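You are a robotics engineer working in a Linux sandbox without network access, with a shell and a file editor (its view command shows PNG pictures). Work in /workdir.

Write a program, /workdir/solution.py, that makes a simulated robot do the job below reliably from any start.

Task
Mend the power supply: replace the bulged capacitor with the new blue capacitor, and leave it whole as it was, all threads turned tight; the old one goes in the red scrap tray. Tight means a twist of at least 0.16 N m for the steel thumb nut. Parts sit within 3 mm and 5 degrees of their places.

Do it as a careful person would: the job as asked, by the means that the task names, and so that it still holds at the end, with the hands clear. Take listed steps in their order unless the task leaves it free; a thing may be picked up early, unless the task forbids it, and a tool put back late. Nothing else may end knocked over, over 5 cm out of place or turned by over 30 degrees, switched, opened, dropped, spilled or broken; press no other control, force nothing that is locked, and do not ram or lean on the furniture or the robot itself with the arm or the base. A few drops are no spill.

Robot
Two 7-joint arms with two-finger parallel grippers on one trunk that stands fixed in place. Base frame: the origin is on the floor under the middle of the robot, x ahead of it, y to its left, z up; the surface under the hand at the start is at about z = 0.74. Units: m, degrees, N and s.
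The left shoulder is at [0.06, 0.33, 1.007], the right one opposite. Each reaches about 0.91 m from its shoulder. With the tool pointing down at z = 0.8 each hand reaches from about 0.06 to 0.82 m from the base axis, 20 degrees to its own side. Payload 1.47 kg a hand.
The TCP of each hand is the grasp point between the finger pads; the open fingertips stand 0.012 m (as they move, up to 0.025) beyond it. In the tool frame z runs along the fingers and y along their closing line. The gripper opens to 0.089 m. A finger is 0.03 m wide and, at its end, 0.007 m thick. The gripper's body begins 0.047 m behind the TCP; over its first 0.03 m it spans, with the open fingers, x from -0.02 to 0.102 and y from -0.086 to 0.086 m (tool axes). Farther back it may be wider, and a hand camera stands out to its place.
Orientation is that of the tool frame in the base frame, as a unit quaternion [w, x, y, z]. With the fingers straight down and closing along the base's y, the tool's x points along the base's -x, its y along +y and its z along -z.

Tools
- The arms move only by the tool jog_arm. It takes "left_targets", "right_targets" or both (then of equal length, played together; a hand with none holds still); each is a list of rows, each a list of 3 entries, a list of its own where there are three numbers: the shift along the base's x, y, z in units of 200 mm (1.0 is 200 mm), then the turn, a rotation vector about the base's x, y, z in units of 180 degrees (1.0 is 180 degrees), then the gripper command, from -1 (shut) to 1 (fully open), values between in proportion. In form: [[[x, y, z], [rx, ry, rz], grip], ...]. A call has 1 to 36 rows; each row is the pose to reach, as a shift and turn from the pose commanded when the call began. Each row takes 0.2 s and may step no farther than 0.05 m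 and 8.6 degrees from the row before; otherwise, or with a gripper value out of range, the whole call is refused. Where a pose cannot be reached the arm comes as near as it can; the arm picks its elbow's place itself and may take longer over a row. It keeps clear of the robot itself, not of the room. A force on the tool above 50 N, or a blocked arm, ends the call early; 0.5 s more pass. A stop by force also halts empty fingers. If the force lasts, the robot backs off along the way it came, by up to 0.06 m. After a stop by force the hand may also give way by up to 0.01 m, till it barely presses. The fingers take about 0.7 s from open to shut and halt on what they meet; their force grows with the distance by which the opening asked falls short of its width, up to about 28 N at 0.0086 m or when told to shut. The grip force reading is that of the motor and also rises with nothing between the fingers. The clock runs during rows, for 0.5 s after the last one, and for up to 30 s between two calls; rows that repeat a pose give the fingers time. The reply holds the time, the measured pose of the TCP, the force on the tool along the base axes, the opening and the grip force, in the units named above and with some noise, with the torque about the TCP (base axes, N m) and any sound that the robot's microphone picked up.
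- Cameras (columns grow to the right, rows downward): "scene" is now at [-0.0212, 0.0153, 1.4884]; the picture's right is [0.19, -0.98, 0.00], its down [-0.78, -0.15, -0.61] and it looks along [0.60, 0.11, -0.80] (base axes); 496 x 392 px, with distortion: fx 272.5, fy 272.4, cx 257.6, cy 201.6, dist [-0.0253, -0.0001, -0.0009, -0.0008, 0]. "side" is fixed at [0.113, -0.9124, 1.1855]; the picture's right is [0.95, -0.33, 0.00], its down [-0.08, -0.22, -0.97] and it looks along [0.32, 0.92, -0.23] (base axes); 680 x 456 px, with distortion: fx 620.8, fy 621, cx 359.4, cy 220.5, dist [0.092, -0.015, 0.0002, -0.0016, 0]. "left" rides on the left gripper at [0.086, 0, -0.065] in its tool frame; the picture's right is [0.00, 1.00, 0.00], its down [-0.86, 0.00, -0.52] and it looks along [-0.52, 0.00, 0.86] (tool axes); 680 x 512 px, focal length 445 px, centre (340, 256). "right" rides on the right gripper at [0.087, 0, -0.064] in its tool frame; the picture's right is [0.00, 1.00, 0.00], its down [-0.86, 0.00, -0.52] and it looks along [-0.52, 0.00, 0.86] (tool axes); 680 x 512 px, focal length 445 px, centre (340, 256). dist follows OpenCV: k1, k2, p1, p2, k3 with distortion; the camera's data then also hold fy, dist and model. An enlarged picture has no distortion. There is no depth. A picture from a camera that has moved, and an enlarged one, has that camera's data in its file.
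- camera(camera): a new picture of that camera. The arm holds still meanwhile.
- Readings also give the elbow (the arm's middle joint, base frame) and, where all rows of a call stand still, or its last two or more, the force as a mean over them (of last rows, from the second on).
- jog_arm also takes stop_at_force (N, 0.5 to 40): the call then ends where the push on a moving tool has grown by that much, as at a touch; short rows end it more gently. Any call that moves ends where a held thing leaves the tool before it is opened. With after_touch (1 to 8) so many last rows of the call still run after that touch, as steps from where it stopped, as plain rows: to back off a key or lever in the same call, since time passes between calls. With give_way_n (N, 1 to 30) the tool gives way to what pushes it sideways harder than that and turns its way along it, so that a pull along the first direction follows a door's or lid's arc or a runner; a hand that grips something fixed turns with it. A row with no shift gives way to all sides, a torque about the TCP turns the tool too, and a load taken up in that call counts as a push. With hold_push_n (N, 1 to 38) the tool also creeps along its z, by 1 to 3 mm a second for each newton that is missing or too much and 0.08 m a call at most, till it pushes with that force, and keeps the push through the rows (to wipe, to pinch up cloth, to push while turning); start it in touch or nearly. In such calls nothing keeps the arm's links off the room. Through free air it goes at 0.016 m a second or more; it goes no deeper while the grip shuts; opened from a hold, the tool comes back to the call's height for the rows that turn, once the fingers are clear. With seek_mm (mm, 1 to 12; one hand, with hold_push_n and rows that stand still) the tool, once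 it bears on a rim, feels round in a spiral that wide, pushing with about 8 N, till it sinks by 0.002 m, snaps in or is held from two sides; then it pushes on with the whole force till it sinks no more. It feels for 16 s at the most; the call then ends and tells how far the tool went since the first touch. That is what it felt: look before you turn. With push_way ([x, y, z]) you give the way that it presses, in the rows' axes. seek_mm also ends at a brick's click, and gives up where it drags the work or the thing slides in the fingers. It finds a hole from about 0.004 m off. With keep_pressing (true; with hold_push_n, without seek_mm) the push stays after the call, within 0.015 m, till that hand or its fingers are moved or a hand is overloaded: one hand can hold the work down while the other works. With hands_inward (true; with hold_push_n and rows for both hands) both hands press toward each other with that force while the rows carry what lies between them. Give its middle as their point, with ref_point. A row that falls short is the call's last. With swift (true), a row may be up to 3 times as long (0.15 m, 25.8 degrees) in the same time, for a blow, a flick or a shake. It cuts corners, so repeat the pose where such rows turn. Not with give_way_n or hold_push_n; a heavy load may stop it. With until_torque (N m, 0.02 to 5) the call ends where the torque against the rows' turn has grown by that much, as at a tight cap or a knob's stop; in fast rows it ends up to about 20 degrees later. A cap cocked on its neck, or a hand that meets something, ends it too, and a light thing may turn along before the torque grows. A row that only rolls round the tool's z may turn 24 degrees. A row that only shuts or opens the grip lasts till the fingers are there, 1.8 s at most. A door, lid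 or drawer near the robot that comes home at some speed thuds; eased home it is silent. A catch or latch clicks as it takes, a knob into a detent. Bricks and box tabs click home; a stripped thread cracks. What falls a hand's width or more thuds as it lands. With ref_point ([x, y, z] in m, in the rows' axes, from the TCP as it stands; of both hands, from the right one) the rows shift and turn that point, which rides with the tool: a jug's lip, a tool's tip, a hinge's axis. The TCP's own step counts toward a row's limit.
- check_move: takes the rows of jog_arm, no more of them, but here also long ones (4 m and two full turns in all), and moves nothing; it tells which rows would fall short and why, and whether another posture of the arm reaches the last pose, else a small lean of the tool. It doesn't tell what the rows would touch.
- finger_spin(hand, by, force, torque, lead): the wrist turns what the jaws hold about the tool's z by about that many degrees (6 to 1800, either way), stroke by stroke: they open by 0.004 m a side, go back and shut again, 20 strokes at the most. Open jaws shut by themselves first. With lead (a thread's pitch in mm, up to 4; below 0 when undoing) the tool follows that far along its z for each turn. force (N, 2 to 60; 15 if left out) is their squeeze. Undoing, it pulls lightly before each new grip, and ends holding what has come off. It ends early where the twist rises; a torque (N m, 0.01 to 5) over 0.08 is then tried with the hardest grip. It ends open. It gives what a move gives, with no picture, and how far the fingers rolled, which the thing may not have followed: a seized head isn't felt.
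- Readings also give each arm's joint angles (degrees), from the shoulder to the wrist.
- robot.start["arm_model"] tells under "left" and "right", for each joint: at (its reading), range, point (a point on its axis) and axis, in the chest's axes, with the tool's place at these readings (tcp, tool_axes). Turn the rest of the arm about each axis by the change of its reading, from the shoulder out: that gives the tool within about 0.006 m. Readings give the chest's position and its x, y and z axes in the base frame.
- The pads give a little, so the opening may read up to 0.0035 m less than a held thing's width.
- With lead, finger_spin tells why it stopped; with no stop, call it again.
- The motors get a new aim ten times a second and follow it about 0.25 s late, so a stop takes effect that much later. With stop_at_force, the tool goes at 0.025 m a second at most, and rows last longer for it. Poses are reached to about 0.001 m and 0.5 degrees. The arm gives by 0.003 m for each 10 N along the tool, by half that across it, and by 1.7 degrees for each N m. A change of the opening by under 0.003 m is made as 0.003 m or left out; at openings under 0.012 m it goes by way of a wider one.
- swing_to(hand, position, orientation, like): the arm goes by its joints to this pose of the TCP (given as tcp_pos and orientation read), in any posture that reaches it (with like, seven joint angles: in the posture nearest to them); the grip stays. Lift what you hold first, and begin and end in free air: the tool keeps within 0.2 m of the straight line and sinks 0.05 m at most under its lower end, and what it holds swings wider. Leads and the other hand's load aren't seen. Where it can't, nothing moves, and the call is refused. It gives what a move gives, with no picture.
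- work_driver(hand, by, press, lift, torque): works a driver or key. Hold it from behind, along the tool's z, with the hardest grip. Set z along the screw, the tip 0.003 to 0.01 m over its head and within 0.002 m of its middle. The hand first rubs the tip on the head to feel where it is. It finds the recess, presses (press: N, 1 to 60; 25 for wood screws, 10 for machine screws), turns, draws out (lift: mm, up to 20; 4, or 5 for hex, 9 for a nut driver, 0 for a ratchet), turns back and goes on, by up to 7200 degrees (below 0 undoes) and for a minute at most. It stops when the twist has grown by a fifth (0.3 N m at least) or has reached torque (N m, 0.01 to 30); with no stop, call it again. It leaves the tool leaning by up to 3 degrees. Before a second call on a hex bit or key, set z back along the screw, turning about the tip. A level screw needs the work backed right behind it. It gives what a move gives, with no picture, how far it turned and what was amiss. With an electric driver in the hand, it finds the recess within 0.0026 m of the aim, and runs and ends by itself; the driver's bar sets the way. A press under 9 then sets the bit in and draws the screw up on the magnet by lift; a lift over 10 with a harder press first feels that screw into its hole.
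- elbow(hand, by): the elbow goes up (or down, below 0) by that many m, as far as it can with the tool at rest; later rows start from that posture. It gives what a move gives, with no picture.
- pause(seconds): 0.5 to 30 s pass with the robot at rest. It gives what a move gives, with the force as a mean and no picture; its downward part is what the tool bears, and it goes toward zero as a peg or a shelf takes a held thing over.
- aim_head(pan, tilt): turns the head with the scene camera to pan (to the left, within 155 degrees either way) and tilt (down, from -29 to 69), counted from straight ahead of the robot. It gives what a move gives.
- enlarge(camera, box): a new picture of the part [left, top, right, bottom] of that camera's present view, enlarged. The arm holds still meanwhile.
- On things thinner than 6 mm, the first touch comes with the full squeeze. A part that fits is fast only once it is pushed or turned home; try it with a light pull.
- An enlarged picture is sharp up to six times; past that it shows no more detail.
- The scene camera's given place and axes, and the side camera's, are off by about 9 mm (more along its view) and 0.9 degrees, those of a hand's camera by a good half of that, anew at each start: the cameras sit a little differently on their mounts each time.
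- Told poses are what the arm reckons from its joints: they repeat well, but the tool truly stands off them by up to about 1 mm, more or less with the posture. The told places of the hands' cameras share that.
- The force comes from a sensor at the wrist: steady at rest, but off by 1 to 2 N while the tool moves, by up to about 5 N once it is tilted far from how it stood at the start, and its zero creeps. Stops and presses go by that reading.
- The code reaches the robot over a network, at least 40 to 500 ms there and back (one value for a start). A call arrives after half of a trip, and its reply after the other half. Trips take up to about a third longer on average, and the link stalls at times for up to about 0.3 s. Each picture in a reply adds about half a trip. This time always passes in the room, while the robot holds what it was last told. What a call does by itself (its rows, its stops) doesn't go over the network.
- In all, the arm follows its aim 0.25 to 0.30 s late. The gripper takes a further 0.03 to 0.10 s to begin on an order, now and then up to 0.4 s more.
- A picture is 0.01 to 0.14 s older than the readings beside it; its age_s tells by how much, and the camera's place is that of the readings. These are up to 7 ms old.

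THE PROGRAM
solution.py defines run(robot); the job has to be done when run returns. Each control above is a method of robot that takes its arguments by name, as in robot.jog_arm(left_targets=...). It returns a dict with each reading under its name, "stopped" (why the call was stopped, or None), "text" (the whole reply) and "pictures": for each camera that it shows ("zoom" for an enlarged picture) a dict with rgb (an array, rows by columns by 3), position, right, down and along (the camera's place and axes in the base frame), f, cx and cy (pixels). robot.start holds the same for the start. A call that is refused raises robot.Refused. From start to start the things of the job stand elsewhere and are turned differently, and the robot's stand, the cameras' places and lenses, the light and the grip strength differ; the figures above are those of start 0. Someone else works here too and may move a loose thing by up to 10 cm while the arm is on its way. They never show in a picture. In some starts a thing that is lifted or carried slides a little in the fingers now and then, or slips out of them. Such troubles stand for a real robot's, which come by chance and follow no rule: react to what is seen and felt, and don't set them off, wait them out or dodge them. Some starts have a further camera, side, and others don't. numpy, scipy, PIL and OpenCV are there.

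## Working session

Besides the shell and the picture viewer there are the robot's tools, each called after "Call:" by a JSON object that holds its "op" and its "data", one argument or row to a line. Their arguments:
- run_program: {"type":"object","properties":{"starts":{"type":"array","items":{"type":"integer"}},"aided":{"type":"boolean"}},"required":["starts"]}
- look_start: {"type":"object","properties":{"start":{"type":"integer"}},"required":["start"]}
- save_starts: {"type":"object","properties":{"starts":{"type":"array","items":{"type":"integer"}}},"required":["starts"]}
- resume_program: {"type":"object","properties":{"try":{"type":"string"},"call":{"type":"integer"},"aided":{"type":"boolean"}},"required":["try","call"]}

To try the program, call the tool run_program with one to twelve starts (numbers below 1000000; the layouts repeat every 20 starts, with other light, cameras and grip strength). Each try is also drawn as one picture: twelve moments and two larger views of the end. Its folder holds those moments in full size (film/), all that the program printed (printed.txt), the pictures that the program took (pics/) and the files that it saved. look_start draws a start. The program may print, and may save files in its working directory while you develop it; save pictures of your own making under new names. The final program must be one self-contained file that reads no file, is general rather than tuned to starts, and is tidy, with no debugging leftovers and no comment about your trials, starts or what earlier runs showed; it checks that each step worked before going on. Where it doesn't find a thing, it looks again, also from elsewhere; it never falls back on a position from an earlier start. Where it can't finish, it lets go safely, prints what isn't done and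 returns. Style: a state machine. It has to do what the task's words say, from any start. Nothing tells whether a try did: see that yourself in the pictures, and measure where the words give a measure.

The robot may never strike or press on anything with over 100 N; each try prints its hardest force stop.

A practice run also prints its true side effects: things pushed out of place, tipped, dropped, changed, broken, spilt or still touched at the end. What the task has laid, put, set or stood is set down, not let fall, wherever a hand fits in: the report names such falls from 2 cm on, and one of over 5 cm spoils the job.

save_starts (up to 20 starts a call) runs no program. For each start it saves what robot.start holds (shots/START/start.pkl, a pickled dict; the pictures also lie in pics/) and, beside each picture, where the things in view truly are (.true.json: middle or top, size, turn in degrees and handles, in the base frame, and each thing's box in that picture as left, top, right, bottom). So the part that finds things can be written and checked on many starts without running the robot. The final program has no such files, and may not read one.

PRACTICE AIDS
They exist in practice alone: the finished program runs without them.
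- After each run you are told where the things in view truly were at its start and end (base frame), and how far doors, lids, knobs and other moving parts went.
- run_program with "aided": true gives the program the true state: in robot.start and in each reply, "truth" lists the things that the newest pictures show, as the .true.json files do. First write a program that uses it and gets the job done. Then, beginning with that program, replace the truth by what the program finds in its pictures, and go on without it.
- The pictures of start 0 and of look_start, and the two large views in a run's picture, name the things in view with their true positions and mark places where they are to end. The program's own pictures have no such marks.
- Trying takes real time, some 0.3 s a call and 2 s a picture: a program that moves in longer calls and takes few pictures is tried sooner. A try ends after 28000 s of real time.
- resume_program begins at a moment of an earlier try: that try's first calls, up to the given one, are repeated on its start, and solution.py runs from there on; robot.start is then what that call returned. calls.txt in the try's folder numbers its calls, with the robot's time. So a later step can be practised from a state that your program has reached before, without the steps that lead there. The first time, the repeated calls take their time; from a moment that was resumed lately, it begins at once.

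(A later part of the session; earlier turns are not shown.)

```bash
cd /workdir; wc -l src/*.py; cat src/10_head.py src/20_arm.py
```

```text
  173 src/10_head.py
  180 src/20_arm.py
  218 src/30_picture.py
   26 src/35_shapes.py
   41 src/40_calib.py
   38 src/45_find.py
  316 src/50_parts.py
  671 src/60_job.py
 1663 total
"""Replace the bulged capacitor of the power supply and close the supply up again.

Lengths are in m, angles in degrees, places in the robot's base frame. The sizes below describe the parts
and the gripper; where things stand is always taken from the cameras.
"""
import itertools
import math
from collections import Counter
from dataclasses import dataclass
from enum import Enum, auto

import cv2
import numpy as np
from scipy import ndimage
from scipy.optimize import least_squares
from scipy.spatial.transform import Rotation

BENCH_Z = 0.74
TRAY_FLOOR_Z = BENCH_Z + 0.004
DECK_Z = BENCH_Z + 0.051
CAP_TOP_Z = BENCH_Z + 0.098
COVER_TOP_Z = BENCH_Z + 0.111
STUD_TIP_Z = BENCH_Z + 0.120
NUT_TOP_Z = BENCH_Z + 0.125
STUD_SPAN, SOCKET_PITCH, HOLE_RADIUS = 0.164, 0.046, 0.004
CAP_RADIUS, CAP_LENGTH, CAP_DISC_RADIUS = 0.0135, 0.054, 0.0103
PLUG_RADIUS, PLUG_LENGTH = 0.0065, 0.010
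NUT_RADIUS, NUT_HEIGHT, NUT_BORE_RADIUS, THREAD_PITCH = 0.01185, 0.014, 0.003, 0.001
TIGHT, SURELY_TIGHT, WELL_TIGHT = 0.16, 0.18, 0.23

JAW_OPEN = 0.0888
HOVER = 0.065
UP = np.array([0.0, 0.0, 1.0])


class Trouble(Exception):
    """A step did not work; the state machine decides what follows."""


# ---------------------------------------------------------------- geometry

def heading(angle):
    return np.array([math.cos(math.radians(angle)), math.sin(math.radians(angle)), 0.0])


def bearing(vector):
    return math.degrees(math.atan2(vector[1], vector[0]))


def wrap(angle, period=360.0):
    return (angle + period / 2) % period - period / 2


def turn(vector):
    """Rotation matrix of a rotation vector given in degrees."""
    return Rotation.from_rotvec(np.asarray(vector, float), degrees=True).as_matrix()


def turn_between(start, end):
    """Rotation vector in degrees that takes one set of axes to another."""
    return Rotation.from_matrix(end @ start.T).as_rotvec(degrees=True)


def at_height(point, z):
    return np.array([point[0], point[1], z])


def flat_distance(a, b):
    return math.hypot(a[0] - b[0], a[1] - b[1])


@dataclass(frozen=True, eq=False)
class Pose:
    """A frame: its origin and its axes as columns."""
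    pos: np.ndarray
    axes: np.ndarray

    @staticmethod
    def level(pos, yaw=0.0):
        return Pose(np.asarray(pos, float), turn(UP * yaw))

    @property
    def yaw(self):
        return bearing(self.axes[:, 0])

    def outer(self, points):
        """Points given in this frame, in the base frame."""
        return np.asarray(points, float) @ self.axes.T + self.pos

    def inner(self, points):
        """Points given in the base frame, in this frame."""
        return (np.asarray(points, float) - self.pos) @ self.axes

    def __matmul__(self, other):
        return Pose(self.outer(other.pos), self.axes @ other.axes)

    def inverse(self):
        return Pose(self.inner(np.zeros(3)), self.axes.T)

    def moved(self, shift=(0, 0, 0), rotation=(0, 0, 0)):
        return Pose(self.pos + shift, turn(rotation) @ self.axes)

    def at(self, z):
        return Pose(at_height(self.pos, z), self.axes)

    def near(self, other, distance, angle):
        return np.linalg.norm(self.pos - other.pos) < distance and np.linalg.norm(turn_between(self.axes, other.axes)) < angle


def line(start, end, step):
    """Poses after start, straight to a point."""
    count = math.ceil(np.linalg.norm(end - start.pos) / step)
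    return [start.moved((end - start.pos) * t) for t in np.linspace(0, 1, count + 1)[1:]]


def screw(start, centre, angle, swing, lead=THREAD_PITCH):
    """Poses from start round the vertical through centre, rising as on a right-hand thread."""
    angles = np.linspace(0, angle, math.ceil(abs(angle) / swing) + 1)
    return [Pose(centre + turn(UP * a) @ (start.pos - centre) + UP * lead * a / 360, turn(UP * a) @ start.axes) for a in angles]


def tool_axes(yaw, pitch=0.0):
    """Fingers down with the camera behind them as seen along yaw; pitch lifts the camera."""
    return turn(UP * yaw) @ turn([0, pitch, 0]) @ np.diag([-1.0, 1.0, -1.0])


def split_axes(axes):
    """Split a tool orientation into a yaw and the lean (a level rotation vector) that follows it."""
    normal = np.cross(-UP, axes[:, 2])
    lean = normal / max(np.linalg.norm(normal), 1e-9) * math.degrees(math.acos(np.clip(-axes[2, 2], -1, 1)))
    return bearing(-(turn(-lean) @ axes)[:, 0]), lean


def circle(radius, z=0.0, x=0.0, count=32):
    angles = np.linspace(0, 2 * math.pi, count, endpoint=False)
    return np.stack([x + radius * np.cos(angles), radius * np.sin(angles), np.full(count, z)], axis=1)


def oblong(length, width, z=0.0, corner=0.0):
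    """The outline of a level rectangle, with its corners cut back by corner."""
    points = [[x * (length / 2 - corner * cut), y * (width / 2 - corner * (1 - cut)), z]
              for x, y in ((1, 1), (-1, 1), (-1, -1), (1, -1)) for cut in ((0, 1)[::x * y] if corner else (0,))]
    return np.array(points)


def lattice(xs, ys, zs):
    return np.array(list(itertools.product(xs, ys, zs)), float)


def tip_length(width):
    """How far the fingertips stand beyond the TCP at this opening."""
    return math.sqrt(0.055 ** 2 - (width / 2 - 0.009) ** 2) - 0.0299


def finger_points(width, side):
    """Outline of one finger and its links in the tool frame, from the tip back."""
    gap, tip = width / 2, tip_length(width)
    finger = [(0.015, gap + depth, tip - back) for back, thick in ((0, 0.007), (0.01, 0.013), (0.026, 0.013), (0.042, 0.015))
              for depth in (0, thick)]
    links = [(0.011, gap + 0.015 + t * (min(0.036, 0.071 - gap)), (tip - 0.040) * (1 - t) - 0.048 * t) for t in (0.3, 0.65, 1)]
    return np.array([(x * across, side * y, z) for x, y, z in finger + links for across in (-1, 0, 1)])


HAND_BODY = np.vstack([lattice((-0.026, 0, 0.026), np.linspace(-0.052, 0.052, 5), (-0.047,)),
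                       lattice((-0.038, 0.038), np.linspace(-0.052, 0.052, 5), (-0.08, -0.115, -0.15)),
                       lattice((-0.057,), (-0.017, 0.017), (-0.084, -0.12)),
                       lattice((0.05, 0.08, 0.109), (-0.022, 0, 0.022), (-0.064, -0.10)),
                       lattice((-0.05, 0.05), (-0.05, 0.05), (-0.19, -0.24, -0.29))])


def hand_points(width):
    """Points on the surface of the whole hand in the tool frame: fingers, body, camera and wrist."""
    return np.vstack([finger_points(width, 1), finger_points(width, -1), HAND_BODY])


# ---------------------------------------------------------------- the robot

class Link:
    """Passes calls to the robot and keeps its latest readings."""

    def __init__(self, robot):
        self.robot = robot
        self.readings = robot.start

    def call(self, name, **arguments):
        try:
            reply = getattr(self.robot, name)(**arguments)
        except self.robot.Refused as refusal:
            raise Trouble(f"{name} was refused: {refusal}") from refusal
        if "left_tcp_pos" in reply:
            self.readings = reply
        return reply


class Arm:
    STRETCH, WRIST_OFFSET, WRIST_TO_TCP = 0.649, 0.076, 0.247

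    def __init__(self, link, side):
        self.link, self.side = link, side
        self.sign = 1 if side == "left" else -1
        start = link.robot.start
        self.shoulder = np.array(start["chest position"]) + start["arm_model"][side]["point"][0]
        self.opening = JAW_OPEN
        self.load_width = None
        self.mount = np.zeros(6)
        self.supply = None
        self.aim, self.samples = self.pose, 1.0

    def reading(self, name):
        return np.array(self.link.readings[f"{self.side}_{name}"], float)

    @property
    def pose(self):
        return Pose(self.reading("tcp_pos"), Rotation.from_quat(np.roll(self.reading("orientation"), -1)).as_matrix())

    @property
    def width(self):
        return float(self.reading("gripper_width"))

    @property
    def support(self):
        """The upward force on the tool."""
        return float(self.reading("force")[2])

    @property
    def loaded(self):
        return self.load_width is not None and self.width > self.load_width - 0.007

    @property
    def rest_pose(self):
        place = self.shoulder + [0.27, 0.11 * self.sign, 0.07]
        return Pose(place, tool_axes(self.easy_yaw(place)))

    def easy_yaw(self, point):
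        """The yaw that leaves the last joint in the middle of its range over this point."""
        return bearing(point - self.shoulder) + 180

    def wrist_angle(self, pose):
        """About how far the last joint stands from its middle in this pose (counter-clockwise from above)."""
        return wrap(split_axes(pose.axes)[0] - self.easy_yaw(pose.outer([0, 0, -self.WRIST_TO_TCP])))

    def spare_reach(self, pose):
        """How much farther the arm could stretch in this pose."""
        inward, along = self.shoulder - pose.outer([0, 0, -self.WRIST_TO_TCP]), pose.axes[:, 2]
        across = at_height(inward, 0.0) - along * (at_height(inward, 0.0) @ along)
        return self.STRETCH - np.linalg.norm(inward - self.WRIST_OFFSET * across / np.linalg.norm(across))

    def strain(self, pose, lift=0.0):
        """How awkward a pose is, also when raised by lift; infinite where the arm should not go."""
        spare = min(self.spare_reach(pose), self.spare_reach(pose.moved(UP * lift)))
        wrist, middle = abs(self.wrist_angle(pose)), pose.outer([0, 0, -self.WRIST_TO_TCP])
        if (spare < 0.01 or wrist > 150 or flat_distance(middle, self.shoulder) < 0.24 or middle[0] < 0.22
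                or middle[1] * self.sign < -0.25):
            return math.inf
        return max(0.0, 0.08 - spare) * 15 + max(0.0, wrist - 100) / 60

    def way_to(self, pose):
        """A small cost for the way from the present pose."""
        now = self.pose
        swing = abs(self.wrist_angle(pose) - self.wrist_angle(now))
        return 0.5 * flat_distance(now.pos, pose.pos) + min(swing, 40) / 150 + swing / 1000

    def drawn_in(self, pose):
        """The pose, moved toward the shoulder as far as it takes to reach it."""
        for _ in range(3):
            pose = pose.moved(heading(self.easy_yaw(pose.pos)) * max(0.0, 0.015 - self.spare_reach(pose)))
        return pose

    def route(self, start, end, step=0.04, swing=8.0):
        """Poses after start up to end, turning the way that keeps the last joint in its range."""
        (yaw0, lean0), (yaw1, lean1) = split_axes(start.axes), split_axes(end.axes)
        joint = self.sign * self.reading("joint angles")[6]
        wanted = self.wrist_angle(end) - joint + wrap(self.easy_yaw(end.pos) - self.easy_yaw(start.pos))
        spin = wanted + wrap(yaw1 - yaw0 - wanted)
        count = math.ceil(max(np.linalg.norm(end.pos - start.pos) / step, 1e-6,
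                              math.hypot(spin, 1.3 * np.linalg.norm(lean1 - lean0)) / swing))
        return [Pose(start.pos + (end.pos - start.pos) * t, turn(lean0 + (lean1 - lean0) * t) @ tool_axes(yaw0 + spin * t))
                for t in np.linspace(0, 1, count + 1)[1:]]

    def follow(self, path, **options):
        """Go from the present aim through poses. Tells whether a stop that was asked for ended the way."""
        grip = float(np.clip(2 * self.opening / JAW_OPEN - 1, -1, 1))
        for first in range(0, len(path), 36):
            origin, rows, last = self.aim, [], np.zeros(3)
            for pose in path[first:first + 36]:
                rotation = turn_between(origin.axes, pose.axes)
                if np.linalg.norm(rotation - last) > 180:
                    rotation *= 1 - 360 / np.linalg.norm(rotation)
                rows.append([((pose.pos - origin.pos) / 0.2).tolist(), (rotation / 180).tolist(), grip])
                last = rotation
            stopped = self.link.call("jog_arm", **{f"{self.side}_targets": rows}, **options)["stopped"]
            self.reckon(pose, bool(stopped) or "hold_push_n" in options)
            if self.load_width is not None and not self.loaded:
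                raise Trouble(f"the load left the {self.side} hand")
            if stopped and not {"stop_at_force", "until_torque", "seek_mm"} & set(options):
                raise Trouble(f"the {self.side} arm was stopped: {stopped}")
            if stopped:
                return True
        return False

    def reckon(self, aim, cut_short):
        """Keep track of the pose that the arm aims at. Every move ends a little off it, so readings are averaged."""
        pose = self.pose
        if cut_short or not pose.near(aim, 0.0035, 1.5):
            aim, self.samples = pose, 0.5
        elif aim is not self.aim and np.linalg.norm(self.reading("force")) < 2.5:
            self.samples = min(self.samples + 1, 5)
            aim = aim.moved((pose.pos - aim.pos) / self.samples, turn_between(aim.axes, pose.axes) / self.samples)
        self.aim = aim

    def rise(self, height, step=0.02):
        self.follow(line(self.aim, self.aim.pos + UP * height, step))

    def feel(self, goal, gentle=0.008, force=3.0):
        """Line up with a pose and go straight down or up to it, the last stretch slowly. Tells whether it met something."""
        for _ in range(2):
            start = goal.at(self.aim.pos[2])
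            way = goal.pos - start.pos
            turning_point = start.moved(way * max(0.0, 1 - gentle / max(np.linalg.norm(way), 1e-6)))
            path = self.route(self.aim, start, step=0.02) + line(start, turning_point.pos, 0.02) + line(turning_point, goal.pos, 0.0012)
            if not self.follow(path, stop_at_force=force):
                return False
            if abs(goal.pos[2] - self.pose.pos[2]) < gentle + 0.001:
                break
        return True

    def press(self, force, rows=4, **options):
        """Push straight down with a force."""
        self.follow([self.aim] * rows, hold_push_n=force, push_way=(-UP).tolist(), **options)

    def raise_elbow(self):
        """Bring the elbow back over the line from shoulder to wrist, where the joints have most room."""
        if abs(self.reading("joint angles")[2]) > 15:
            self.link.call("elbow", hand=self.side, by=0.2)
            self.reckon(self.pose, True)

    def jaws(self, opening):
        self.opening, self.load_width = opening, None
        self.follow([self.aim])

    def squeeze(self, width):
        """Shut the jaws on a thing of this width."""
        self.jaws(0.0)
        if not -0.005 < self.width - width < 0.003:
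            raise Trouble(f"the {self.side} jaws stand at {self.width * 1000:.0f} mm, not at {width * 1000:.0f}")
        self.load_width = width

    def look(self, at_load=False):
        """Take a picture. For one of the load the arm first comes to rest; otherwise the fingers are masked out."""
        if at_load:
            self.link.call("pause", seconds=0.5)
        data = self.link.call("camera", camera=self.side)["pictures"][self.side]
        return Picture(data, self.mount, [self.pose.outer(finger_points(self.width, side)) for side in (1, -1) if not at_load])
```

```bash
cd /workdir; cat src/30_picture.py src/35_shapes.py
```

```text
# ---------------------------------------------------------------- pictures

def paint(hue, spread, saturation):
    """Make a test that rates pixels from 0 to 1 for having this colour."""
    def rate(rgb):
        hsv = cv2.cvtColor(np.ascontiguousarray(rgb, np.float32) / 255, cv2.COLOR_RGB2HSV)
        near = 1 - (np.abs(wrap(hsv[..., 0] - hue)) - spread) / 6
        return np.clip(np.minimum(near, (hsv[..., 1] - saturation) / 0.08), 0, 1)
    return rate


GREEN, RED, BLUE = paint(138, 38, 0.1), paint(6, 12, 0.42), paint(229, 11, 0.42)
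WOOD, BROWN, YELLOW = paint(35, 12, 0.28), paint(24, 16, 0.2), paint(47, 10, 0.55)


@dataclass(eq=False)
class Shape:
    """How a thing looks: convex solids and flat rims about the middle of its top, its colour, its symmetry."""
    solids: list
    rims: list
    colour: object = None
    period: float = 0.0
    least_merit: float = 0.55

    @property
    def size(self):
        return max(np.linalg.norm(solid, axis=1).max() for solid in self.solids)

    def silhouettes(self, pose, eye):
        """For each solid, the corners on its outline as seen from eye."""
        return [solid[cv2.convexHull(np.float32(cast(pose.outer(solid), eye, pose.pos[2]) - pose.pos[:2]),
                                     returnPoints=False)[:, 0]] for solid in self.solids]

    def edges(self, pose, eye, spacing):
        """Points on the edges that show from eye, in the thing's frame, and their normals as cast on its level."""
        outlines = self.silhouettes(pose, eye)
        hulls = [np.float32(cast(pose.outer(line), eye, pose.pos[2]) - pose.pos[:2]) for line in outlines]
        points, onward = [], []
        for index, line in enumerate(outlines + (self.rims if pose.inner(eye)[2] > 0 else [])):
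            others = [hull for other, hull in enumerate(hulls) if index < len(hulls) and other != index]
            for a, b in zip(line, np.roll(line, -1, axis=0)):
                count = math.ceil(np.linalg.norm(b - a) / spacing)
                middle = cast(pose.outer((a + b) / 2), eye, pose.pos[2]) - pose.pos[:2]
                if all(cv2.pointPolygonTest(hull, tuple(middle), False) < 0 for hull in others):
                    points += [a + (b - a) * (i + 0.5) / count for i in range(count)]
                    onward += [(b - a) / np.linalg.norm(b - a) * 1e-4] * count
        points = np.array(points)
        along = cast(pose.outer(points + onward), eye, pose.pos[2]) - cast(pose.outer(points), eye, pose.pos[2])
        return points, along[:, ::-1] * [1, -1] / np.maximum(np.linalg.norm(along, axis=1, keepdims=True), 1e-12)


def cast(points, eye, z):
    """Where the lines of sight from eye through the points meet the level z."""
    rays = np.asarray(points) - eye
    return eye[:2] + rays[..., :2] * ((z - eye[2]) / np.minimum(rays[..., 2:], -1e-3))


@dataclass
class Sighting:
    """A fitted pose, the share of its edges that the picture bears out, the share in view, the share with its colour."""
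    shape: Shape
    pose: Pose
    support: float
    seen: float
    tint: float

    @property
    def merit(self):
        return self.support * min(self.seen / 0.4, 1) * min(self.tint / 0.25, 1)

    @property
    def sure(self):
        return self.merit > self.shape.least_merit


class Picture:
    """A picture and its camera; mount is the measured error of the told camera pose, in the camera's axes."""

    def __init__(self, data, mount=np.zeros(6), blinds=()):
        self.data = data
        self.rgb = cv2.GaussianBlur(data["rgb"].astype(np.float32), (0, 0), 0.8)
        self.remount(mount)
        self.clear = np.pad(np.ones(np.array(self.rgb.shape[:2]) - 6, np.float32), 3)
        for blind in blinds:
            cv2.fillConvexPoly(self.clear, cv2.convexHull(np.int32(self.project(blind).clip(-9999, 9999))), 0)
        self.clear = cv2.erode(self.clear, np.ones((7, 7)))

    def remount(self, mount):
        told = np.array([self.data["right"], self.data["down"], self.data["along"]], float).T
        self.eye = np.array(self.data["position"], float) + told @ mount[:3]
        self.axes = told @ turn(mount[3:])

    def project(self, points):
        """Pixels (column, row) of points given as an array [..., 3]."""
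        local = (np.asarray(points) - self.eye) @ self.axes
        depth = np.maximum(local[..., 2], 1e-4)
        x, y = local[..., 0] / depth, local[..., 1] / depth
        if "dist" in self.data:
            k1, k2, p1, p2, k3 = self.data["dist"]
            r = np.minimum(x * x + y * y, 3.0)
            gain = 1 + k1 * r + k2 * r ** 2 + k3 * r ** 3
            x, y = (x * gain + 2 * p1 * x * y + p2 * (r + 2 * x * x),
                    y * gain + p1 * (r + 2 * y * y) + 2 * p2 * x * y)
        return np.stack([self.data["cx"] + self.data["f"] * x,
                         self.data["cy"] + self.data.get("fy", self.data["f"]) * y], axis=-1)

    def grain(self, points):
        """The size of a pixel at the points."""
        return np.maximum((np.asarray(points) - self.eye) @ self.axes[:, 2], 0.02) / self.data["f"]

    def sample(self, points, blur=0.0):
        """Colours at a two-dimensional array of points, and whether each of them is in plain view."""
        pixels = np.float32(self.project(points).clip(-9999, 9999))
        rgb = cv2.GaussianBlur(self.rgb, (0, 0), blur) if blur > 0.5 else self.rgb
        return (cv2.remap(rgb, pixels, None, cv2.INTER_LINEAR, borderMode=cv2.BORDER_REPLICATE),
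                cv2.remap(self.clear, pixels, None, cv2.INTER_NEAREST))

    def plan(self, frame, half, pitch):
        """The picture laid on a frame's plane, 2 * half + 1 cells square, with x along the columns."""
        steps = np.arange(-half, half + 1) * pitch
        cells = np.stack([*np.meshgrid(steps, steps), np.zeros((len(steps), len(steps)))], axis=-1)
        return self.sample(frame.outer(cells), 0.4 * pitch / self.grain(frame.pos))

    def scan(self, shape, guess, radius, swing, allowed=None, count=1):
        """The poses within radius and swing of the guess whose outline and colour match best, each after its score."""
        size = shape.size
        pitch = max(min(size / 24, 0.002, radius / 12) if shape.period else 0.0008, radius / 200, 0.7 * self.grain(guess.pos))
        arm, reach = math.ceil(1.25 * size / pitch) + 4, math.ceil(radius / pitch)
        rgb, clear = self.plan(Pose.level(guess.pos), arm + reach, pitch)
        dx, dy = (ndimage.gaussian_filter(np.sqrt(rgb), (1, 1, 0), order=order) for order in ((0, 1, 0), (1, 0, 0)))
        weight = cv2.erode(clear, np.ones((3, 3))) / ((dx * dx + dy * dy).sum(2) + 0.01)
        tint = (shape.colour(rgb) - 0.3) * clear if shape.colour else 0 * clear
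        field = np.float32(np.stack([(dx * dx - dy * dy).sum(2) * weight, 2 * (dx * dy).sum(2) * weight, tint], axis=-1))
        offsets = np.stack(np.meshgrid(*[np.arange(-reach, reach + 1) * pitch] * 2, [0.0]), axis=-1)[:, :, 0]
        swing = min(swing, shape.period / 2)
        poses = [guess.moved(rotation=UP * yaw)
                 for yaw in np.linspace(-swing, swing, 2 * math.ceil(math.radians(swing) * size / pitch / 2) + 1)]
        scores = np.array([cv2.matchTemplate(field, self.stencil(shape, pose, arm, pitch), cv2.TM_CCORR) for pose in poses])
        best = scores.max(axis=0)
        peaks = np.argwhere(best == ndimage.maximum_filter(best, 7))
        peaks = peaks[np.argsort(-best[tuple(peaks.T)])[:60]]
        peaks = (peaks[allowed(guess.pos + offsets[tuple(peaks.T)])] if allowed else peaks)[:count]
        return [(best[row, column], poses[scores[:, row, column].argmax()].moved(offsets[row, column])) for row, column in peaks]

    def find(self, shape, guess, radius, swing=0, allowed=None, **options):
        """The sighting near the guess that the picture bears out best."""
        def within(places):
            near = np.linalg.norm(places - guess.pos, axis=-1) < radius + 0.002
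            return near & allowed(places) if allowed else near

        tile = 2 * radius if shape.period else min(2 * radius, np.linalg.norm(guess.pos - self.eye) / 4)
        steps = np.arange(-round(radius / tile - 0.01), round(radius / tile - 0.01) + 1) * tile
        peaks = [peak for shift in lattice(steps, steps, (0,)) if np.linalg.norm(shift) < radius + 0.7 * tile
                 for peak in self.scan(shape, guess.moved(shift), tile / 2, swing, within, count=4)]
        poses = [pose for _, pose in sorted(peaks, key=lambda peak: -peak[0])[:2 if radius < 0.03 else 4]]
        if shape.period and radius > 0.03:
            poses = [self.scan(shape, pose, 0.015, 8)[0][1] for pose in poses]
        return max((self.fit(shape, pose, **options) for pose in poses or [guess]), key=lambda sighting: sighting.merit)

    def stencil(self, shape, pose, arm, pitch):
        """What scan expects of a pose: the direction of its edges, and its colour inside them but not around."""
        def cells(points):
            flat = cast(pose.outer(points), self.eye, pose.pos[2]) - pose.pos[:2]
            return np.int32(np.round(flat / pitch + arm))

        stencil = np.zeros((2 * arm + 1, 2 * arm + 1, 3), np.float32)
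        points, normals = shape.edges(pose, self.eye, pitch)
        (columns, rows), (nx, ny) = cells(points).clip(0, 2 * arm).T, normals.T
        np.add.at(stencil[..., :2], (rows, columns), np.stack([nx * nx - ny * ny, 2 * nx * ny], axis=1) / len(points))
        inside = np.zeros(stencil.shape[:2], np.uint8)
        cv2.fillConvexPoly(inside, cells(shape.silhouettes(pose, self.eye)[0]), 1)
        around = cv2.dilate(inside, np.ones((9, 9))) - inside
        stencil[..., 2] = inside / inside.sum() - 0.5 * around / max(around.sum(), 1)
        return stencil

    def fit(self, shape, pose, reaches=(5, 3, 2), free_height=False, tilts=()):
        """Draw a pose onto the nearest edges; reaches are the half widths of the search in pixels, tilts the free axes."""
        pivots = np.array([UP * (shape.period > 0), *tilts])
        for reach in reaches:
            level = pose.pos[2]
            points, normals = shape.edges(pose, self.eye, min(shape.size / 16, 0.002))
            flat = cast(pose.outer(points), self.eye, level)
            spots, across = np.insert(flat, 2, level, axis=1), np.insert(normals, 2, 0, axis=1)
            grain = np.maximum(self.grain(spots), min(reach, 5) * 1e-4)[:, None]
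            steps = np.arange(-reach - 1, reach + 1.1, 0.5)
            lines = spots[:, None] + (steps * grain)[..., None] * across[:, None]
            along = np.cross(across, UP)[:, None] * grain[..., None]
            samples = [self.sample(lines + along * side) for side in (-1.5, 0, 1.5)]
            profile, seen = sum(rgb for rgb, _ in samples) / 3, samples[1][1].min(axis=1) > 0
            contrast = np.linalg.norm(profile[:, 2:] - profile[:, :-2], axis=2)
            peak = 1 + (contrast * np.exp(-(steps[1:-1] / reach) ** 2 / 2))[:, 1:-1].argmax(axis=1)
            before, top, after = (contrast[np.arange(len(peak)), peak + side] for side in (-1, 0, 1))
            offset = steps[1:-1][peak] + 0.25 * np.clip((before - after) / np.minimum(before - 2 * top + after, -1e-6), -2, 2)
            weight = seen * np.clip(top / 8, 0, 1)

            def shifted(change):
                return pose.moved(change[:3] * [0.001, 0.001, 0.001 * free_height], change[3:] @ pivots)

            def misfit(change):
                gone = ((cast(shifted(change).outer(points), self.eye, level) - flat) * normals).sum(axis=1)
                return np.concatenate([weight * (gone / grain[:, 0] - offset), 0.05 * change])

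            change = least_squares(misfit, np.zeros(3 + len(pivots)), loss="cauchy", f_scale=reach / 4, max_nfev=12).x
            pose, left = shifted(change), misfit(change)[:len(weight)] / np.maximum(weight, 1e-6)
        lengthwise = (across @ pose.axes[:, 0]) ** 2
        shares = np.array([lengthwise, 1 - lengthwise])
        support = shares @ (weight * (np.abs(left) < 1.2)) / np.maximum(shares @ seen, 1)
        body = shape.solids[0]
        tint = self.share(shape.colour, pose, (body + np.roll(body, 1, axis=0) + body.mean(axis=0)) / 3) if shape.colour else 1.0
        return Sighting(shape, pose, math.sqrt(support.prod()), (shares @ seen / shares.sum(axis=1)).min(), tint)

    def share(self, colour, pose, points):
        """How much of what shows of these points of a frame has the colour."""
        rgb, clear = self.sample(pose.outer(points)[None])
        return float((colour(rgb) * clear).sum() / max(clear.sum(), 1))



def slab(length, width, height, colour=None, holes=(), period=180, corner=0.0):
    top = oblong(length, width, corner=corner)
    return Shape([np.vstack([top, top - UP * height])], [top, *holes], colour, period)


def can(top, colour=None):
    """A capacitor whose sleeve ends at top: lying, it is known by its colour; standing, by its bare metal disc."""
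    body = [circle(CAP_DISC_RADIUS + 0.0015, top), circle(CAP_RADIUS, top - 0.002), circle(CAP_RADIUS, PLUG_LENGTH - CAP_LENGTH + 0.001)]
    plug = [circle(PLUG_RADIUS, PLUG_LENGTH - CAP_LENGTH), circle(PLUG_RADIUS, -CAP_LENGTH)]
    return Shape([np.vstack(body), np.vstack(plug)], [] if colour else [circle(CAP_DISC_RADIUS, top)], colour, 360 if colour else 0)


STUD_HOLES = [circle(HOLE_RADIUS, x=side * STUD_SPAN / 2, count=24) for side in (-1, 1)]
HOLE = Shape([circle(HOLE_RADIUS, count=24)], [])
COVER = slab(0.2, 0.056, 0.06, GREEN, STUD_HOLES)
STRIP = slab(0.19, 0.047, 0.004, RED, STUD_HOLES)
BAR = slab(0.184, 0.028, 0.006, None, STUD_HOLES)
TRAY = slab(0.1265, 0.0965, 0.028, RED, corner=0.003)
BLOCK = slab(0.07, 0.07, 0.018, WOOD, [circle(0.007)], period=90)
NUT = Shape([np.vstack([circle(NUT_RADIUS), circle(NUT_RADIUS, -NUT_HEIGHT)])],
            [circle(NUT_RADIUS), circle(NUT_BORE_RADIUS)], least_merit=0.62)
NEW_CAP, LYING_NEW_CAP = can(0.0), can(0.0, BLUE)
OLD_CAP, LYING_OLD_CAP = can(-0.0035), can(-0.0035, BROWN)
LYING = turn([90, 0, 0])
```

```bash
cd /workdir; cat src/40_calib.py src/45_find.py src/50_parts.py
```

```text
def stud_places(supply, z):
    return supply.at(z).outer([[-STUD_SPAN / 2, 0, 0], [STUD_SPAN / 2, 0, 0]])


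def adjust_mount(pictures, supply):
    """Find the error of a hand camera's told pose, and the supply's frame, from the nuts in several pictures.

    The first picture has to show the whole cover, whose long edges give the supply's yaw.
    """
    mount = np.zeros(6)
    for radius in (0.025, 0.004):
        marks = []
        for picture in pictures:
            picture.remount(mount)
            for index, place in enumerate(stud_places(supply, NUT_TOP_Z)):
                if picture.sample(place[None, None])[1].all():
                    nut = picture.find(NUT, Pose.level(place), radius, free_height=True)
                    if nut.sure and nut.seen > 0.7:
                        marks.append((picture, index, picture.project(nut.pose.pos)))
        if len(marks) < 5:
            raise Trouble("the nuts did not show in enough pictures")

        def unpack(values):
            return values[:6] * ([0.001] * 3 + [1] * 3), supply.moved([values[6] / 1000, values[7] / 1000, 0], UP * values[8])

        def misfit(values):
            trial_mount, trial_supply = unpack(values)
            errors = [values[:3] / 15, values[3:6] / 2]
            for picture, index, pixel in marks:
                picture.remount(trial_mount)
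                errors.append(picture.project(stud_places(trial_supply, NUT_TOP_Z)[index]) - pixel)
            return np.concatenate(errors)

        result = least_squares(misfit, least_squares(misfit, np.zeros(9), loss="soft_l1").x, loss="cauchy")
        mount, supply = unpack(result.x)
    pictures[0].remount(mount)
    skew = wrap(pictures[0].fit(COVER, supply.at(COVER_TOP_Z)).pose.yaw - supply.yaw)
    best_known = stud_places(supply, 0.0)[Counter(index for _, index, _ in marks).most_common(1)[0][0]]
    return mount, screw(supply, best_known, skew, 90, lead=0)[-1]


def bench_edge(picture, supply, outward, across):
    """How far the bench goes on from the supply's middle: the first step in colour that runs right across."""
    distances = np.arange(0.16, 0.6, 0.003)
    rgb, clear = picture.sample(at_height(supply.pos, BENCH_Z) + distances[:, None, None] * outward
                                + np.linspace(*across, 40)[:, None] * np.cross(UP, outward))
    steps = np.linalg.norm(np.log(rgb[4:] + 8) - np.log(rgb[:-4] + 8), axis=2) + (1 - clear[4:])
    crossing = np.quantile(steps, 0.35, axis=1)
    first = int(np.argmax(crossing > min(0.2, crossing.max() / 2)))
    return distances[2 + first + int(crossing[first:first + 5].argmax())]


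def cross_pose(picture, cap):
    """An upright capacitor's pose as the cross on its top gives it, turned by as little as fits."""
    pitch, arm, reach = 0.0002, 32, 12
    grey = picture.plan(cap, arm + reach, pitch)[0].mean(axis=2)
    darkness = np.float32(np.log((cv2.morphologyEx(grey, cv2.MORPH_CLOSE, np.ones((9, 9))) + 5) / (grey + 5)))
    x, y = np.meshgrid(*[np.arange(-arm, arm + 1)] * 2)
    angles, scores = np.arange(-45, 45, 0.5), []
    for cos, sin, _ in map(heading, angles + 45):
        lines = np.exp(-np.minimum(abs(x * cos + y * sin), abs(x * sin - y * cos)) ** 2 / 2) * (np.hypot(x, y) < arm)
        scores.append(cv2.matchTemplate(darkness, np.float32(lines), cv2.TM_CCOEFF_NORMED))
    index, row, column = np.unravel_index(np.argmax(scores), np.shape(scores))
    if scores[index][row, column] < 0.45:
        raise Trouble("the cross on the capacitor does not show")
    return cap @ Pose.level([(column - reach) * pitch, (row - reach) * pitch, 0], angles[index])


def stripe_pose(picture, cap):
    """An upright capacitor's pose with x toward its stripe, which lies between two arms of the cross."""
    cap = cross_pose(picture, cap)
    sides = [cap @ Pose.level([0, 0, -0.0004], angle) for angle in (0, 90, 180, 270)]
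    paleness = [np.median(picture.sample(side.outer(lattice((0.0112, 0.0118), np.linspace(-0.002, 0.002, 7), (0,)))[None])[0][..., 0])
                for side in sides]
    if max(paleness) < 1.1 * sorted(paleness)[-2]:
        raise Trouble("the capacitor's stripe does not show")
    return sides[int(np.argmax(paleness))].at(cap.pos[2])


# ---------------------------------------------------------------- the parts and the room for them

@dataclass(frozen=True)
class Grip:
    """A way to take a part: the tool's yaw against the part's, its pitch, its slide toward the camera's side."""
    yaw: float
    pitch: float = 0.0
    slide: float = 0.0
    play: float = 0.007


@dataclass(eq=False)
class Part:
    """A thing of the job. Its frame lies in the middle of its top; home is its pose in the supply's frame."""
    name: str
    shape: Shape
    depth: float = 0.0
    home: Pose = None
    pose: Pose = None
    spot: Pose = None
    fitted: bool = False
    lying_shape: Shape = None
    arm: Arm = None
    pitch: float = 0.0
    twist: float = 0.0

    @property
    def corners(self):
        points = np.vstack(self.shape.solids)
        return points.min(axis=0), points.max(axis=0)

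    @property
    def height(self):
        return -self.corners[0][2]

    @property
    def points(self):
        low, high = self.corners
        return lattice(*(np.linspace(a, b, 2 + int((b - a) / step)) for a, b, step in zip(low, high, (0.025, 0.03, 0.07))))

    def box(self, pose):
        """The level box around it in a pose."""
        frame = Pose.level(pose.pos, pose.yaw)
        points = frame.inner(pose.outer(np.vstack(self.shape.solids)))
        return box_between(frame, points.min(axis=0), points.max(axis=0))

    def boxes(self, pose):
        """The room that it takes up: the tray is hollow."""
        if self.shape is not TRAY:
            return [self.box(pose)]
        low, high = self.corners
        inner_low, inner_high = low + [0.008, 0.008, TRAY_FLOOR_Z - BENCH_Z], high - 0.008
        return [*(box_between(pose, low, np.where(axis, inner_low, high)) for axis in np.eye(3)),
                *(box_between(pose, np.where(axis, inner_high, low), high) for axis in np.eye(3)[:2])]

    def floor(self, pose):
        frame, half = self.box(pose)
        return frame.pos[2] - half[2]

    def resting(self, place, yaw=0.0, lying=False, floor=BENCH_Z):
        """Its pose when it rests on a level."""
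        if lying:
            return Pose(at_height(place, floor + CAP_RADIUS), turn(UP * yaw) @ LYING)
        return Pose.level(at_height(place, floor + self.height), yaw)

    def width(self, pose, grip):
        if is_lying(pose) and grip.yaw % 180 == 0:
            return CAP_LENGTH
        return 2 * self.corners[1][1]

    def tool_pose(self, pose, grip):
        """The tool's pose for a grip: its axis runs through the part, its fingers end at the part's depth."""
        width, axes = self.width(pose, grip), tool_axes(pose.yaw + grip.yaw, grip.pitch)
        if is_lying(pose):
            point = pose.outer([0, 0, -(CAP_LENGTH if width == CAP_LENGTH else CAP_LENGTH - PLUG_LENGTH) / 2])
            below = CAP_RADIUS - 0.0006
        else:
            point, below = pose.pos - UP * self.depth / 2, self.depth / 2
        slant = math.radians(abs(grip.pitch))
        beyond = tip_length(width) - (below - 0.015 * math.sin(slant)) / math.cos(slant)
        return Pose(point - axes[:, 2] * beyond - heading(pose.yaw + grip.yaw) * grip.slide, axes)


def is_lying(pose):
    return pose.axes[2, 2] < 0.5


def box_between(frame, low, high):
    """A box as the frame in its middle and its half sizes."""
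    return frame @ Pose.level(np.add(low, high) / 2), np.subtract(high, low) / 2


class Clutter:
    """Level boxes to keep clear of."""

    def __init__(self, boxes):
        self.boxes = boxes

    def gaps(self, points):
        """The distance from each point to the nearest box; below zero inside one."""
        least = np.inf
        for frame, half in self.boxes:
            outside = np.abs(frame.inner(points)) - half
            least = np.minimum(least, np.linalg.norm(np.maximum(outside, 0), axis=-1) + np.minimum(outside.max(axis=-1), 0))
        return least

    def gap(self, points):
        return float(self.gaps(points).min())

    def floors(self, points):
        """The height of the topmost surface under each point."""
        return np.max([np.where((np.abs(frame.inner(points)) < half)[..., :2].all(axis=-1), frame.pos[2] + half[2], BENCH_Z)
                       for frame, half in self.boxes], axis=0)

    def above(self, z):
        return Clutter([(frame, half) for frame, half in self.boxes if frame.pos[2] + half[2] > z])

    def shows(self, points, eye):
        """Whether no box stands between each point and the eye."""
        rays = (eye - points) / (eye - points)[:, 2:]
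        return self.gaps(points + np.arange(0, 0.1, 0.008)[:, None, None] * rays).min(axis=0) > -0.005


class Bench:
    """What is known of the bench: the supply's frame (x along its studs, y to its back), the parts, the edges."""
    CHASSIS = (((-0.135, -0.041, 0), (0.135, 0.13, DECK_Z)),
               ((-0.117, 0.06, 0), (-0.033, 0.122, BENCH_Z + 0.12)), ((0.052, 0.066, 0), (0.108, 0.12, BENCH_Z + 0.11)),
               ((-0.091, -0.009, 0), (-0.073, 0.009, STUD_TIP_Z)), ((0.073, -0.009, 0), (0.091, 0.009, STUD_TIP_Z)))
    BEHIND_SUPPLY = (((-0.25, 0.17, 0), (0.3, 0.5, BENCH_Z + 0.1)), ((-0.25, 0.21, 0), (0.3, 0.5, BENCH_Z + 0.27)))

    def __init__(self, arms):
        self.arms = arms
        self.supply = self.front = self.left = None
        self.blocked, self.misses = [], []
        self.sockets = [Pose.level([index * SOCKET_PITCH, 0, CAP_TOP_Z], -90) for index in (-1, 0, 1)]
        self.nuts = [Part(f"{side} thumb nut", NUT, 0.012, Pose.level([sign * STUD_SPAN / 2, 0, NUT_TOP_Z]), fitted=True)
                     for side, sign in (("left", -1), ("right", 1))]
        self.plates = [Part(name, shape, depth, Pose.level([0, 0, CAP_TOP_Z + rise]), fitted=True)
                       for name, shape, depth, rise in (("cover", COVER, 0.022, 0.013), ("insulating strip", STRIP, 0.0036, 0.01),
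                                                        ("clamp bar", BAR, 0.0055, 0.006))]
        self.old = Part("bulged capacitor", OLD_CAP, 0.025, self.sockets[1], fitted=True, lying_shape=LYING_OLD_CAP)
        self.new = Part("new capacitor", NEW_CAP, 0.025, self.sockets[1], lying_shape=LYING_NEW_CAP)
        self.tray, self.block = Part("scrap tray", TRAY), Part("block", BLOCK)
        self.parts = [*self.nuts, *self.plates, self.old, self.new, self.tray, self.block]

    def clutter(self, *ignored, booked=()):
        boxes = [box_between(self.supply, low, high) for low, high in self.CHASSIS + self.BEHIND_SUPPLY]
        boxes += [self.new.box(self.supply @ socket) for socket in self.sockets if not socket.near(self.new.home, 0.01, 180)]
        for part in self.parts:
            if part not in ignored and (part.fitted or part.pose):
                boxes += part.boxes(self.supply @ part.home if part.fitted else part.pose)
        return Clutter(boxes + list(booked))

    def home(self, part, arm=None):
        return (arm or part.arm).supply @ part.home

    # ---- grips

    def sweep(self, nut):
        """Half of the angle through which one stroke turns the nut."""
        return 55 if nut.pitch else 130

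    def home_strain(self, part, grip):
        """How awkward it is for the part's arm to work on it in the supply with this grip."""
        home = self.home(part)
        if part.shape is NUT:
            middle = part.arm.easy_yaw(home.pos)
            return max(part.arm.strain(part.tool_pose(Pose.level(home.pos, middle + side * self.sweep(part)), Grip(0, part.pitch)), 0.03)
                       for side in (-1, 1))
        return part.arm.strain(part.tool_pose(home, grip), 0.035 + part.height)

    def home_grips(self, part):
        """The grips that suit the part's place in the supply, each with its cost."""
        if part.shape is NUT:
            strain = self.home_strain(part, None)
            return [(strain, Grip(yaw, part.pitch)) for yaw in range(0, 360, 20)]
        if part.lying_shape:
            grips = [(abs(skew) / 20, Grip(yaw + skew, part.pitch)) for yaw in (90, -90) for skew in (0, 12, -12, 24, -24)]
        else:
            grips = [(0.0, Grip(yaw, slide=0.012)) for yaw in (0, 180)]
        return [(cost + self.home_strain(part, grip), grip) for cost, grip in grips]

    def assign(self, part):
        """Choose the arm that works on the part in the supply, and how far its hand has to lean to get there."""
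        options = []
        for part.arm, part.pitch in itertools.product(self.arms, (0,) if part in self.plates else (0, 14, 20, 26)):
            cost = min(cost for cost, _ in self.home_grips(part)) + part.pitch / 12
            options.append((cost + 0.2 * flat_distance(self.home(part).pos, part.arm.shoulder), part.arm, part.pitch))
        cost, part.arm, part.pitch = min(options, key=lambda option: option[0])
        if cost == math.inf:
            raise Trouble(f"the place of the {part.name} is out of reach")

    def in_tray(self, part):
        tray = self.tray
        return bool(part.pose and tray.pose) and all(abs(tray.pose.inner(part.box(part.pose)[0].pos)[:2]) < tray.corners[1][:2])

    def useful_grips(self, part, pose):
        """The arms and grips with which the part's next step can be done straight away, each with its cost."""
        if is_lying(pose) and part is self.new:
            return [(0.0, arm, Grip(-90, 45)) for arm in self.arms]
        if part is self.old:
            return self.any_grips(part, pose)
        return [(cost, part.arm, grip) for cost, grip in self.home_grips(part) if cost < math.inf]

    def any_grips(self, part, pose):
        """The arms and grips that will do to move the part to a better place, each with its cost."""
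        if part in self.plates:
            grips = itertools.product((0, 180), (0,), (0, 0.03, -0.03))
        elif is_lying(pose):
            grips = itertools.product((0, 90, 180, -90), (0, 20, -20), (0, 0.007, -0.007))
        else:
            grips = itertools.product(range(0, 360, 20), (0, 20), (0,))
        return [(abs(pitch) / 40 + abs(slide) * 20 + (play < 0.005) / 2, arm, Grip(yaw, pitch, slide, play))
                for (yaw, pitch, slide), play, arm in itertools.product(grips, (0.007, 0.0035), self.arms)]

    def hand_gap(self, clutter, tool, opening):
        return min(clutter.gap(tool.outer(hand_points(opening))), tool.outer(HAND_BODY)[:, 2].min() - BENCH_Z)

    def best_grip(self, part, pose, options, clutter, least_gap=0.004):
        """The cheapest of the options that the arm can reach with room for the hand, as (arm, grip), or None."""
        best, clutter = (math.inf, None), clutter.above(part.floor(pose) + 0.003)
        for cost, arm, grip in options:
            tool = part.tool_pose(pose, grip)
            misses = sum(tool.near(miss, 0.005, 8) for miss in self.misses)
            cost += arm.strain(tool, HOVER) + 0.3 * flat_distance(tool.pos, arm.shoulder) + 2 * misses
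            if cost < best[0] and misses < 2:
                cost += arm.way_to(tool)
                gap = self.hand_gap(clutter, tool, part.width(pose, grip) + 2 * grip.play)
                cost += max(0.0, 0.014 - gap) * 200
                if gap >= least_gap and cost < best[0]:
                    best = cost, (arm, grip)
        return best[1]

    # ---- places to put things

    def inland(self, points):
        """How far inside the bench's edges the points lie."""
        return (self.supply.inner(points)[..., :2] + [self.left, self.front]).min(axis=-1)

    def margins(self, points, clutter):
        """For each set of points, the room between it and other things or the bench's edge."""
        return np.minimum(clutter.gaps(points), self.inland(points) - 0.005).min(axis=-1)

    def spot_cost(self, part, arm, hold, spot, clutter, limit=math.inf):
        """How awkward it is to set the part down there and take it up again; hold is the tool in the part's frame."""
        tool = spot @ hold
        cost = arm.strain(tool, HOVER) + (arm.way_to(tool) / 2 if arm.loaded else 0.0)
        if cost >= limit:
            return math.inf
        gap = self.hand_gap(clutter, tool, (arm.load_width or 2 * part.corners[1][1]) + 0.014)
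        cost += max(0.0, 0.016 - gap) * 100
        fits = gap > 0.005 and cost < limit and self.best_grip(part, spot, self.useful_grips(part, spot), clutter, 0.007)
        return cost if fits else math.inf

    def free_spot(self, part, arm, hold, clutter, lying=False, pull=None):
        """The best pose on the bench for the part, or None: near the supply with room around, or packed toward pull."""
        places = self.supply.outer(lattice(np.arange(-self.left, 0.6, 0.0125), np.arange(-self.front, 0.16, 0.0125), (0,)))
        takers = [arm] if lying or part is self.old else [arm, part.arm]
        stretch = np.max([np.linalg.norm((places - taker.shoulder)[:, :2], axis=1) for taker in takers], axis=0)
        places, stretch = places[stretch < 0.72], stretch[stretch < 0.72]
        room = 0.05 if part.lying_shape else 0.03
        roll_off = np.maximum(0.12 - self.inland(places), 0) * (5 if part in self.plates else 25)
        options = []
        for yaw in self.supply.yaw + np.arange(0, 180, 15):
            points = places[:, None] + part.resting(np.zeros(3), yaw, lying).outer(part.points)
            gaps = self.margins(points, clutter)
            if pull is None:
                costs = (1.5 * np.maximum(room - gaps, 0) / room + 2 * np.linalg.norm(places - self.supply.pos, axis=1)
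                         + 4 * np.maximum(stretch - 0.58, 0) + roll_off)
            else:
                costs = -40 * (points @ pull).min(axis=1)
            options += [(cost, place, yaw) for cost, place in zip(costs[gaps > 0.009], places[gaps > 0.009])]
        least, best = math.inf, None
        for cost, place, yaw in sorted(options, key=lambda option: option[0]):
            if cost >= least - 0.1:
                break
            for flip in (0, 180):
                spot = part.resting(place, yaw + flip, lying)
                if lying and self.margins(spot.outer(part.points), clutter) < 0.009:
                    continue
                total = cost + self.spot_cost(part, arm, hold, spot, clutter, least - 0.1 - cost)
                if total < least:
                    least, best = total, spot
        return best

    def home_grip(self, part):
        return min(self.home_grips(part), key=lambda option: option[0])[1]

    def book_spots(self):
        """Plan where the plates will lie while they are off."""
        for pull in [None, *(heading(self.supply.yaw + angle) for angle in (0, 180, 90, -90, 45, -45, 135, -135))]:
            booked = []
            for plate in self.plates:
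                home = self.home(plate)
                hold = home.inverse() @ plate.tool_pose(home, self.home_grip(plate))
                plate.spot = self.free_spot(plate, plate.arm, hold, self.clutter(self.new, booked=booked), pull=pull)
                booked += [plate.box(plate.spot)] if plate.spot else []
            if len(booked) == len(self.plates):
                return

    def parking_spot(self, part, arm, hold, lying):
        """Where to set the part down: its booked spot if that is still free, else one that spares the other bookings."""
        clutter = self.clutter(part, booked=self.blocked)
        if (part.spot and is_lying(part.spot) == lying and self.margins(part.spot.outer(part.points), clutter) > 0.004
                and self.spot_cost(part, arm, hold, part.spot, clutter) < math.inf):
            return part.spot
        waiting = [plate for plate in self.plates if plate.spot and plate is not part and not lying]
        plates = [plate.box(plate.spot) for plate in waiting]
        fingers = [(plate.spot, np.array([0.025, plate.corners[1][1] + 0.035, 0.06])) for plate in waiting]
        for booked in (plates + fingers, plates, []):
            spot = self.free_spot(part, arm, hold, self.clutter(part, booked=booked + self.blocked), lying)
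            if spot:
                return spot
        return None
```

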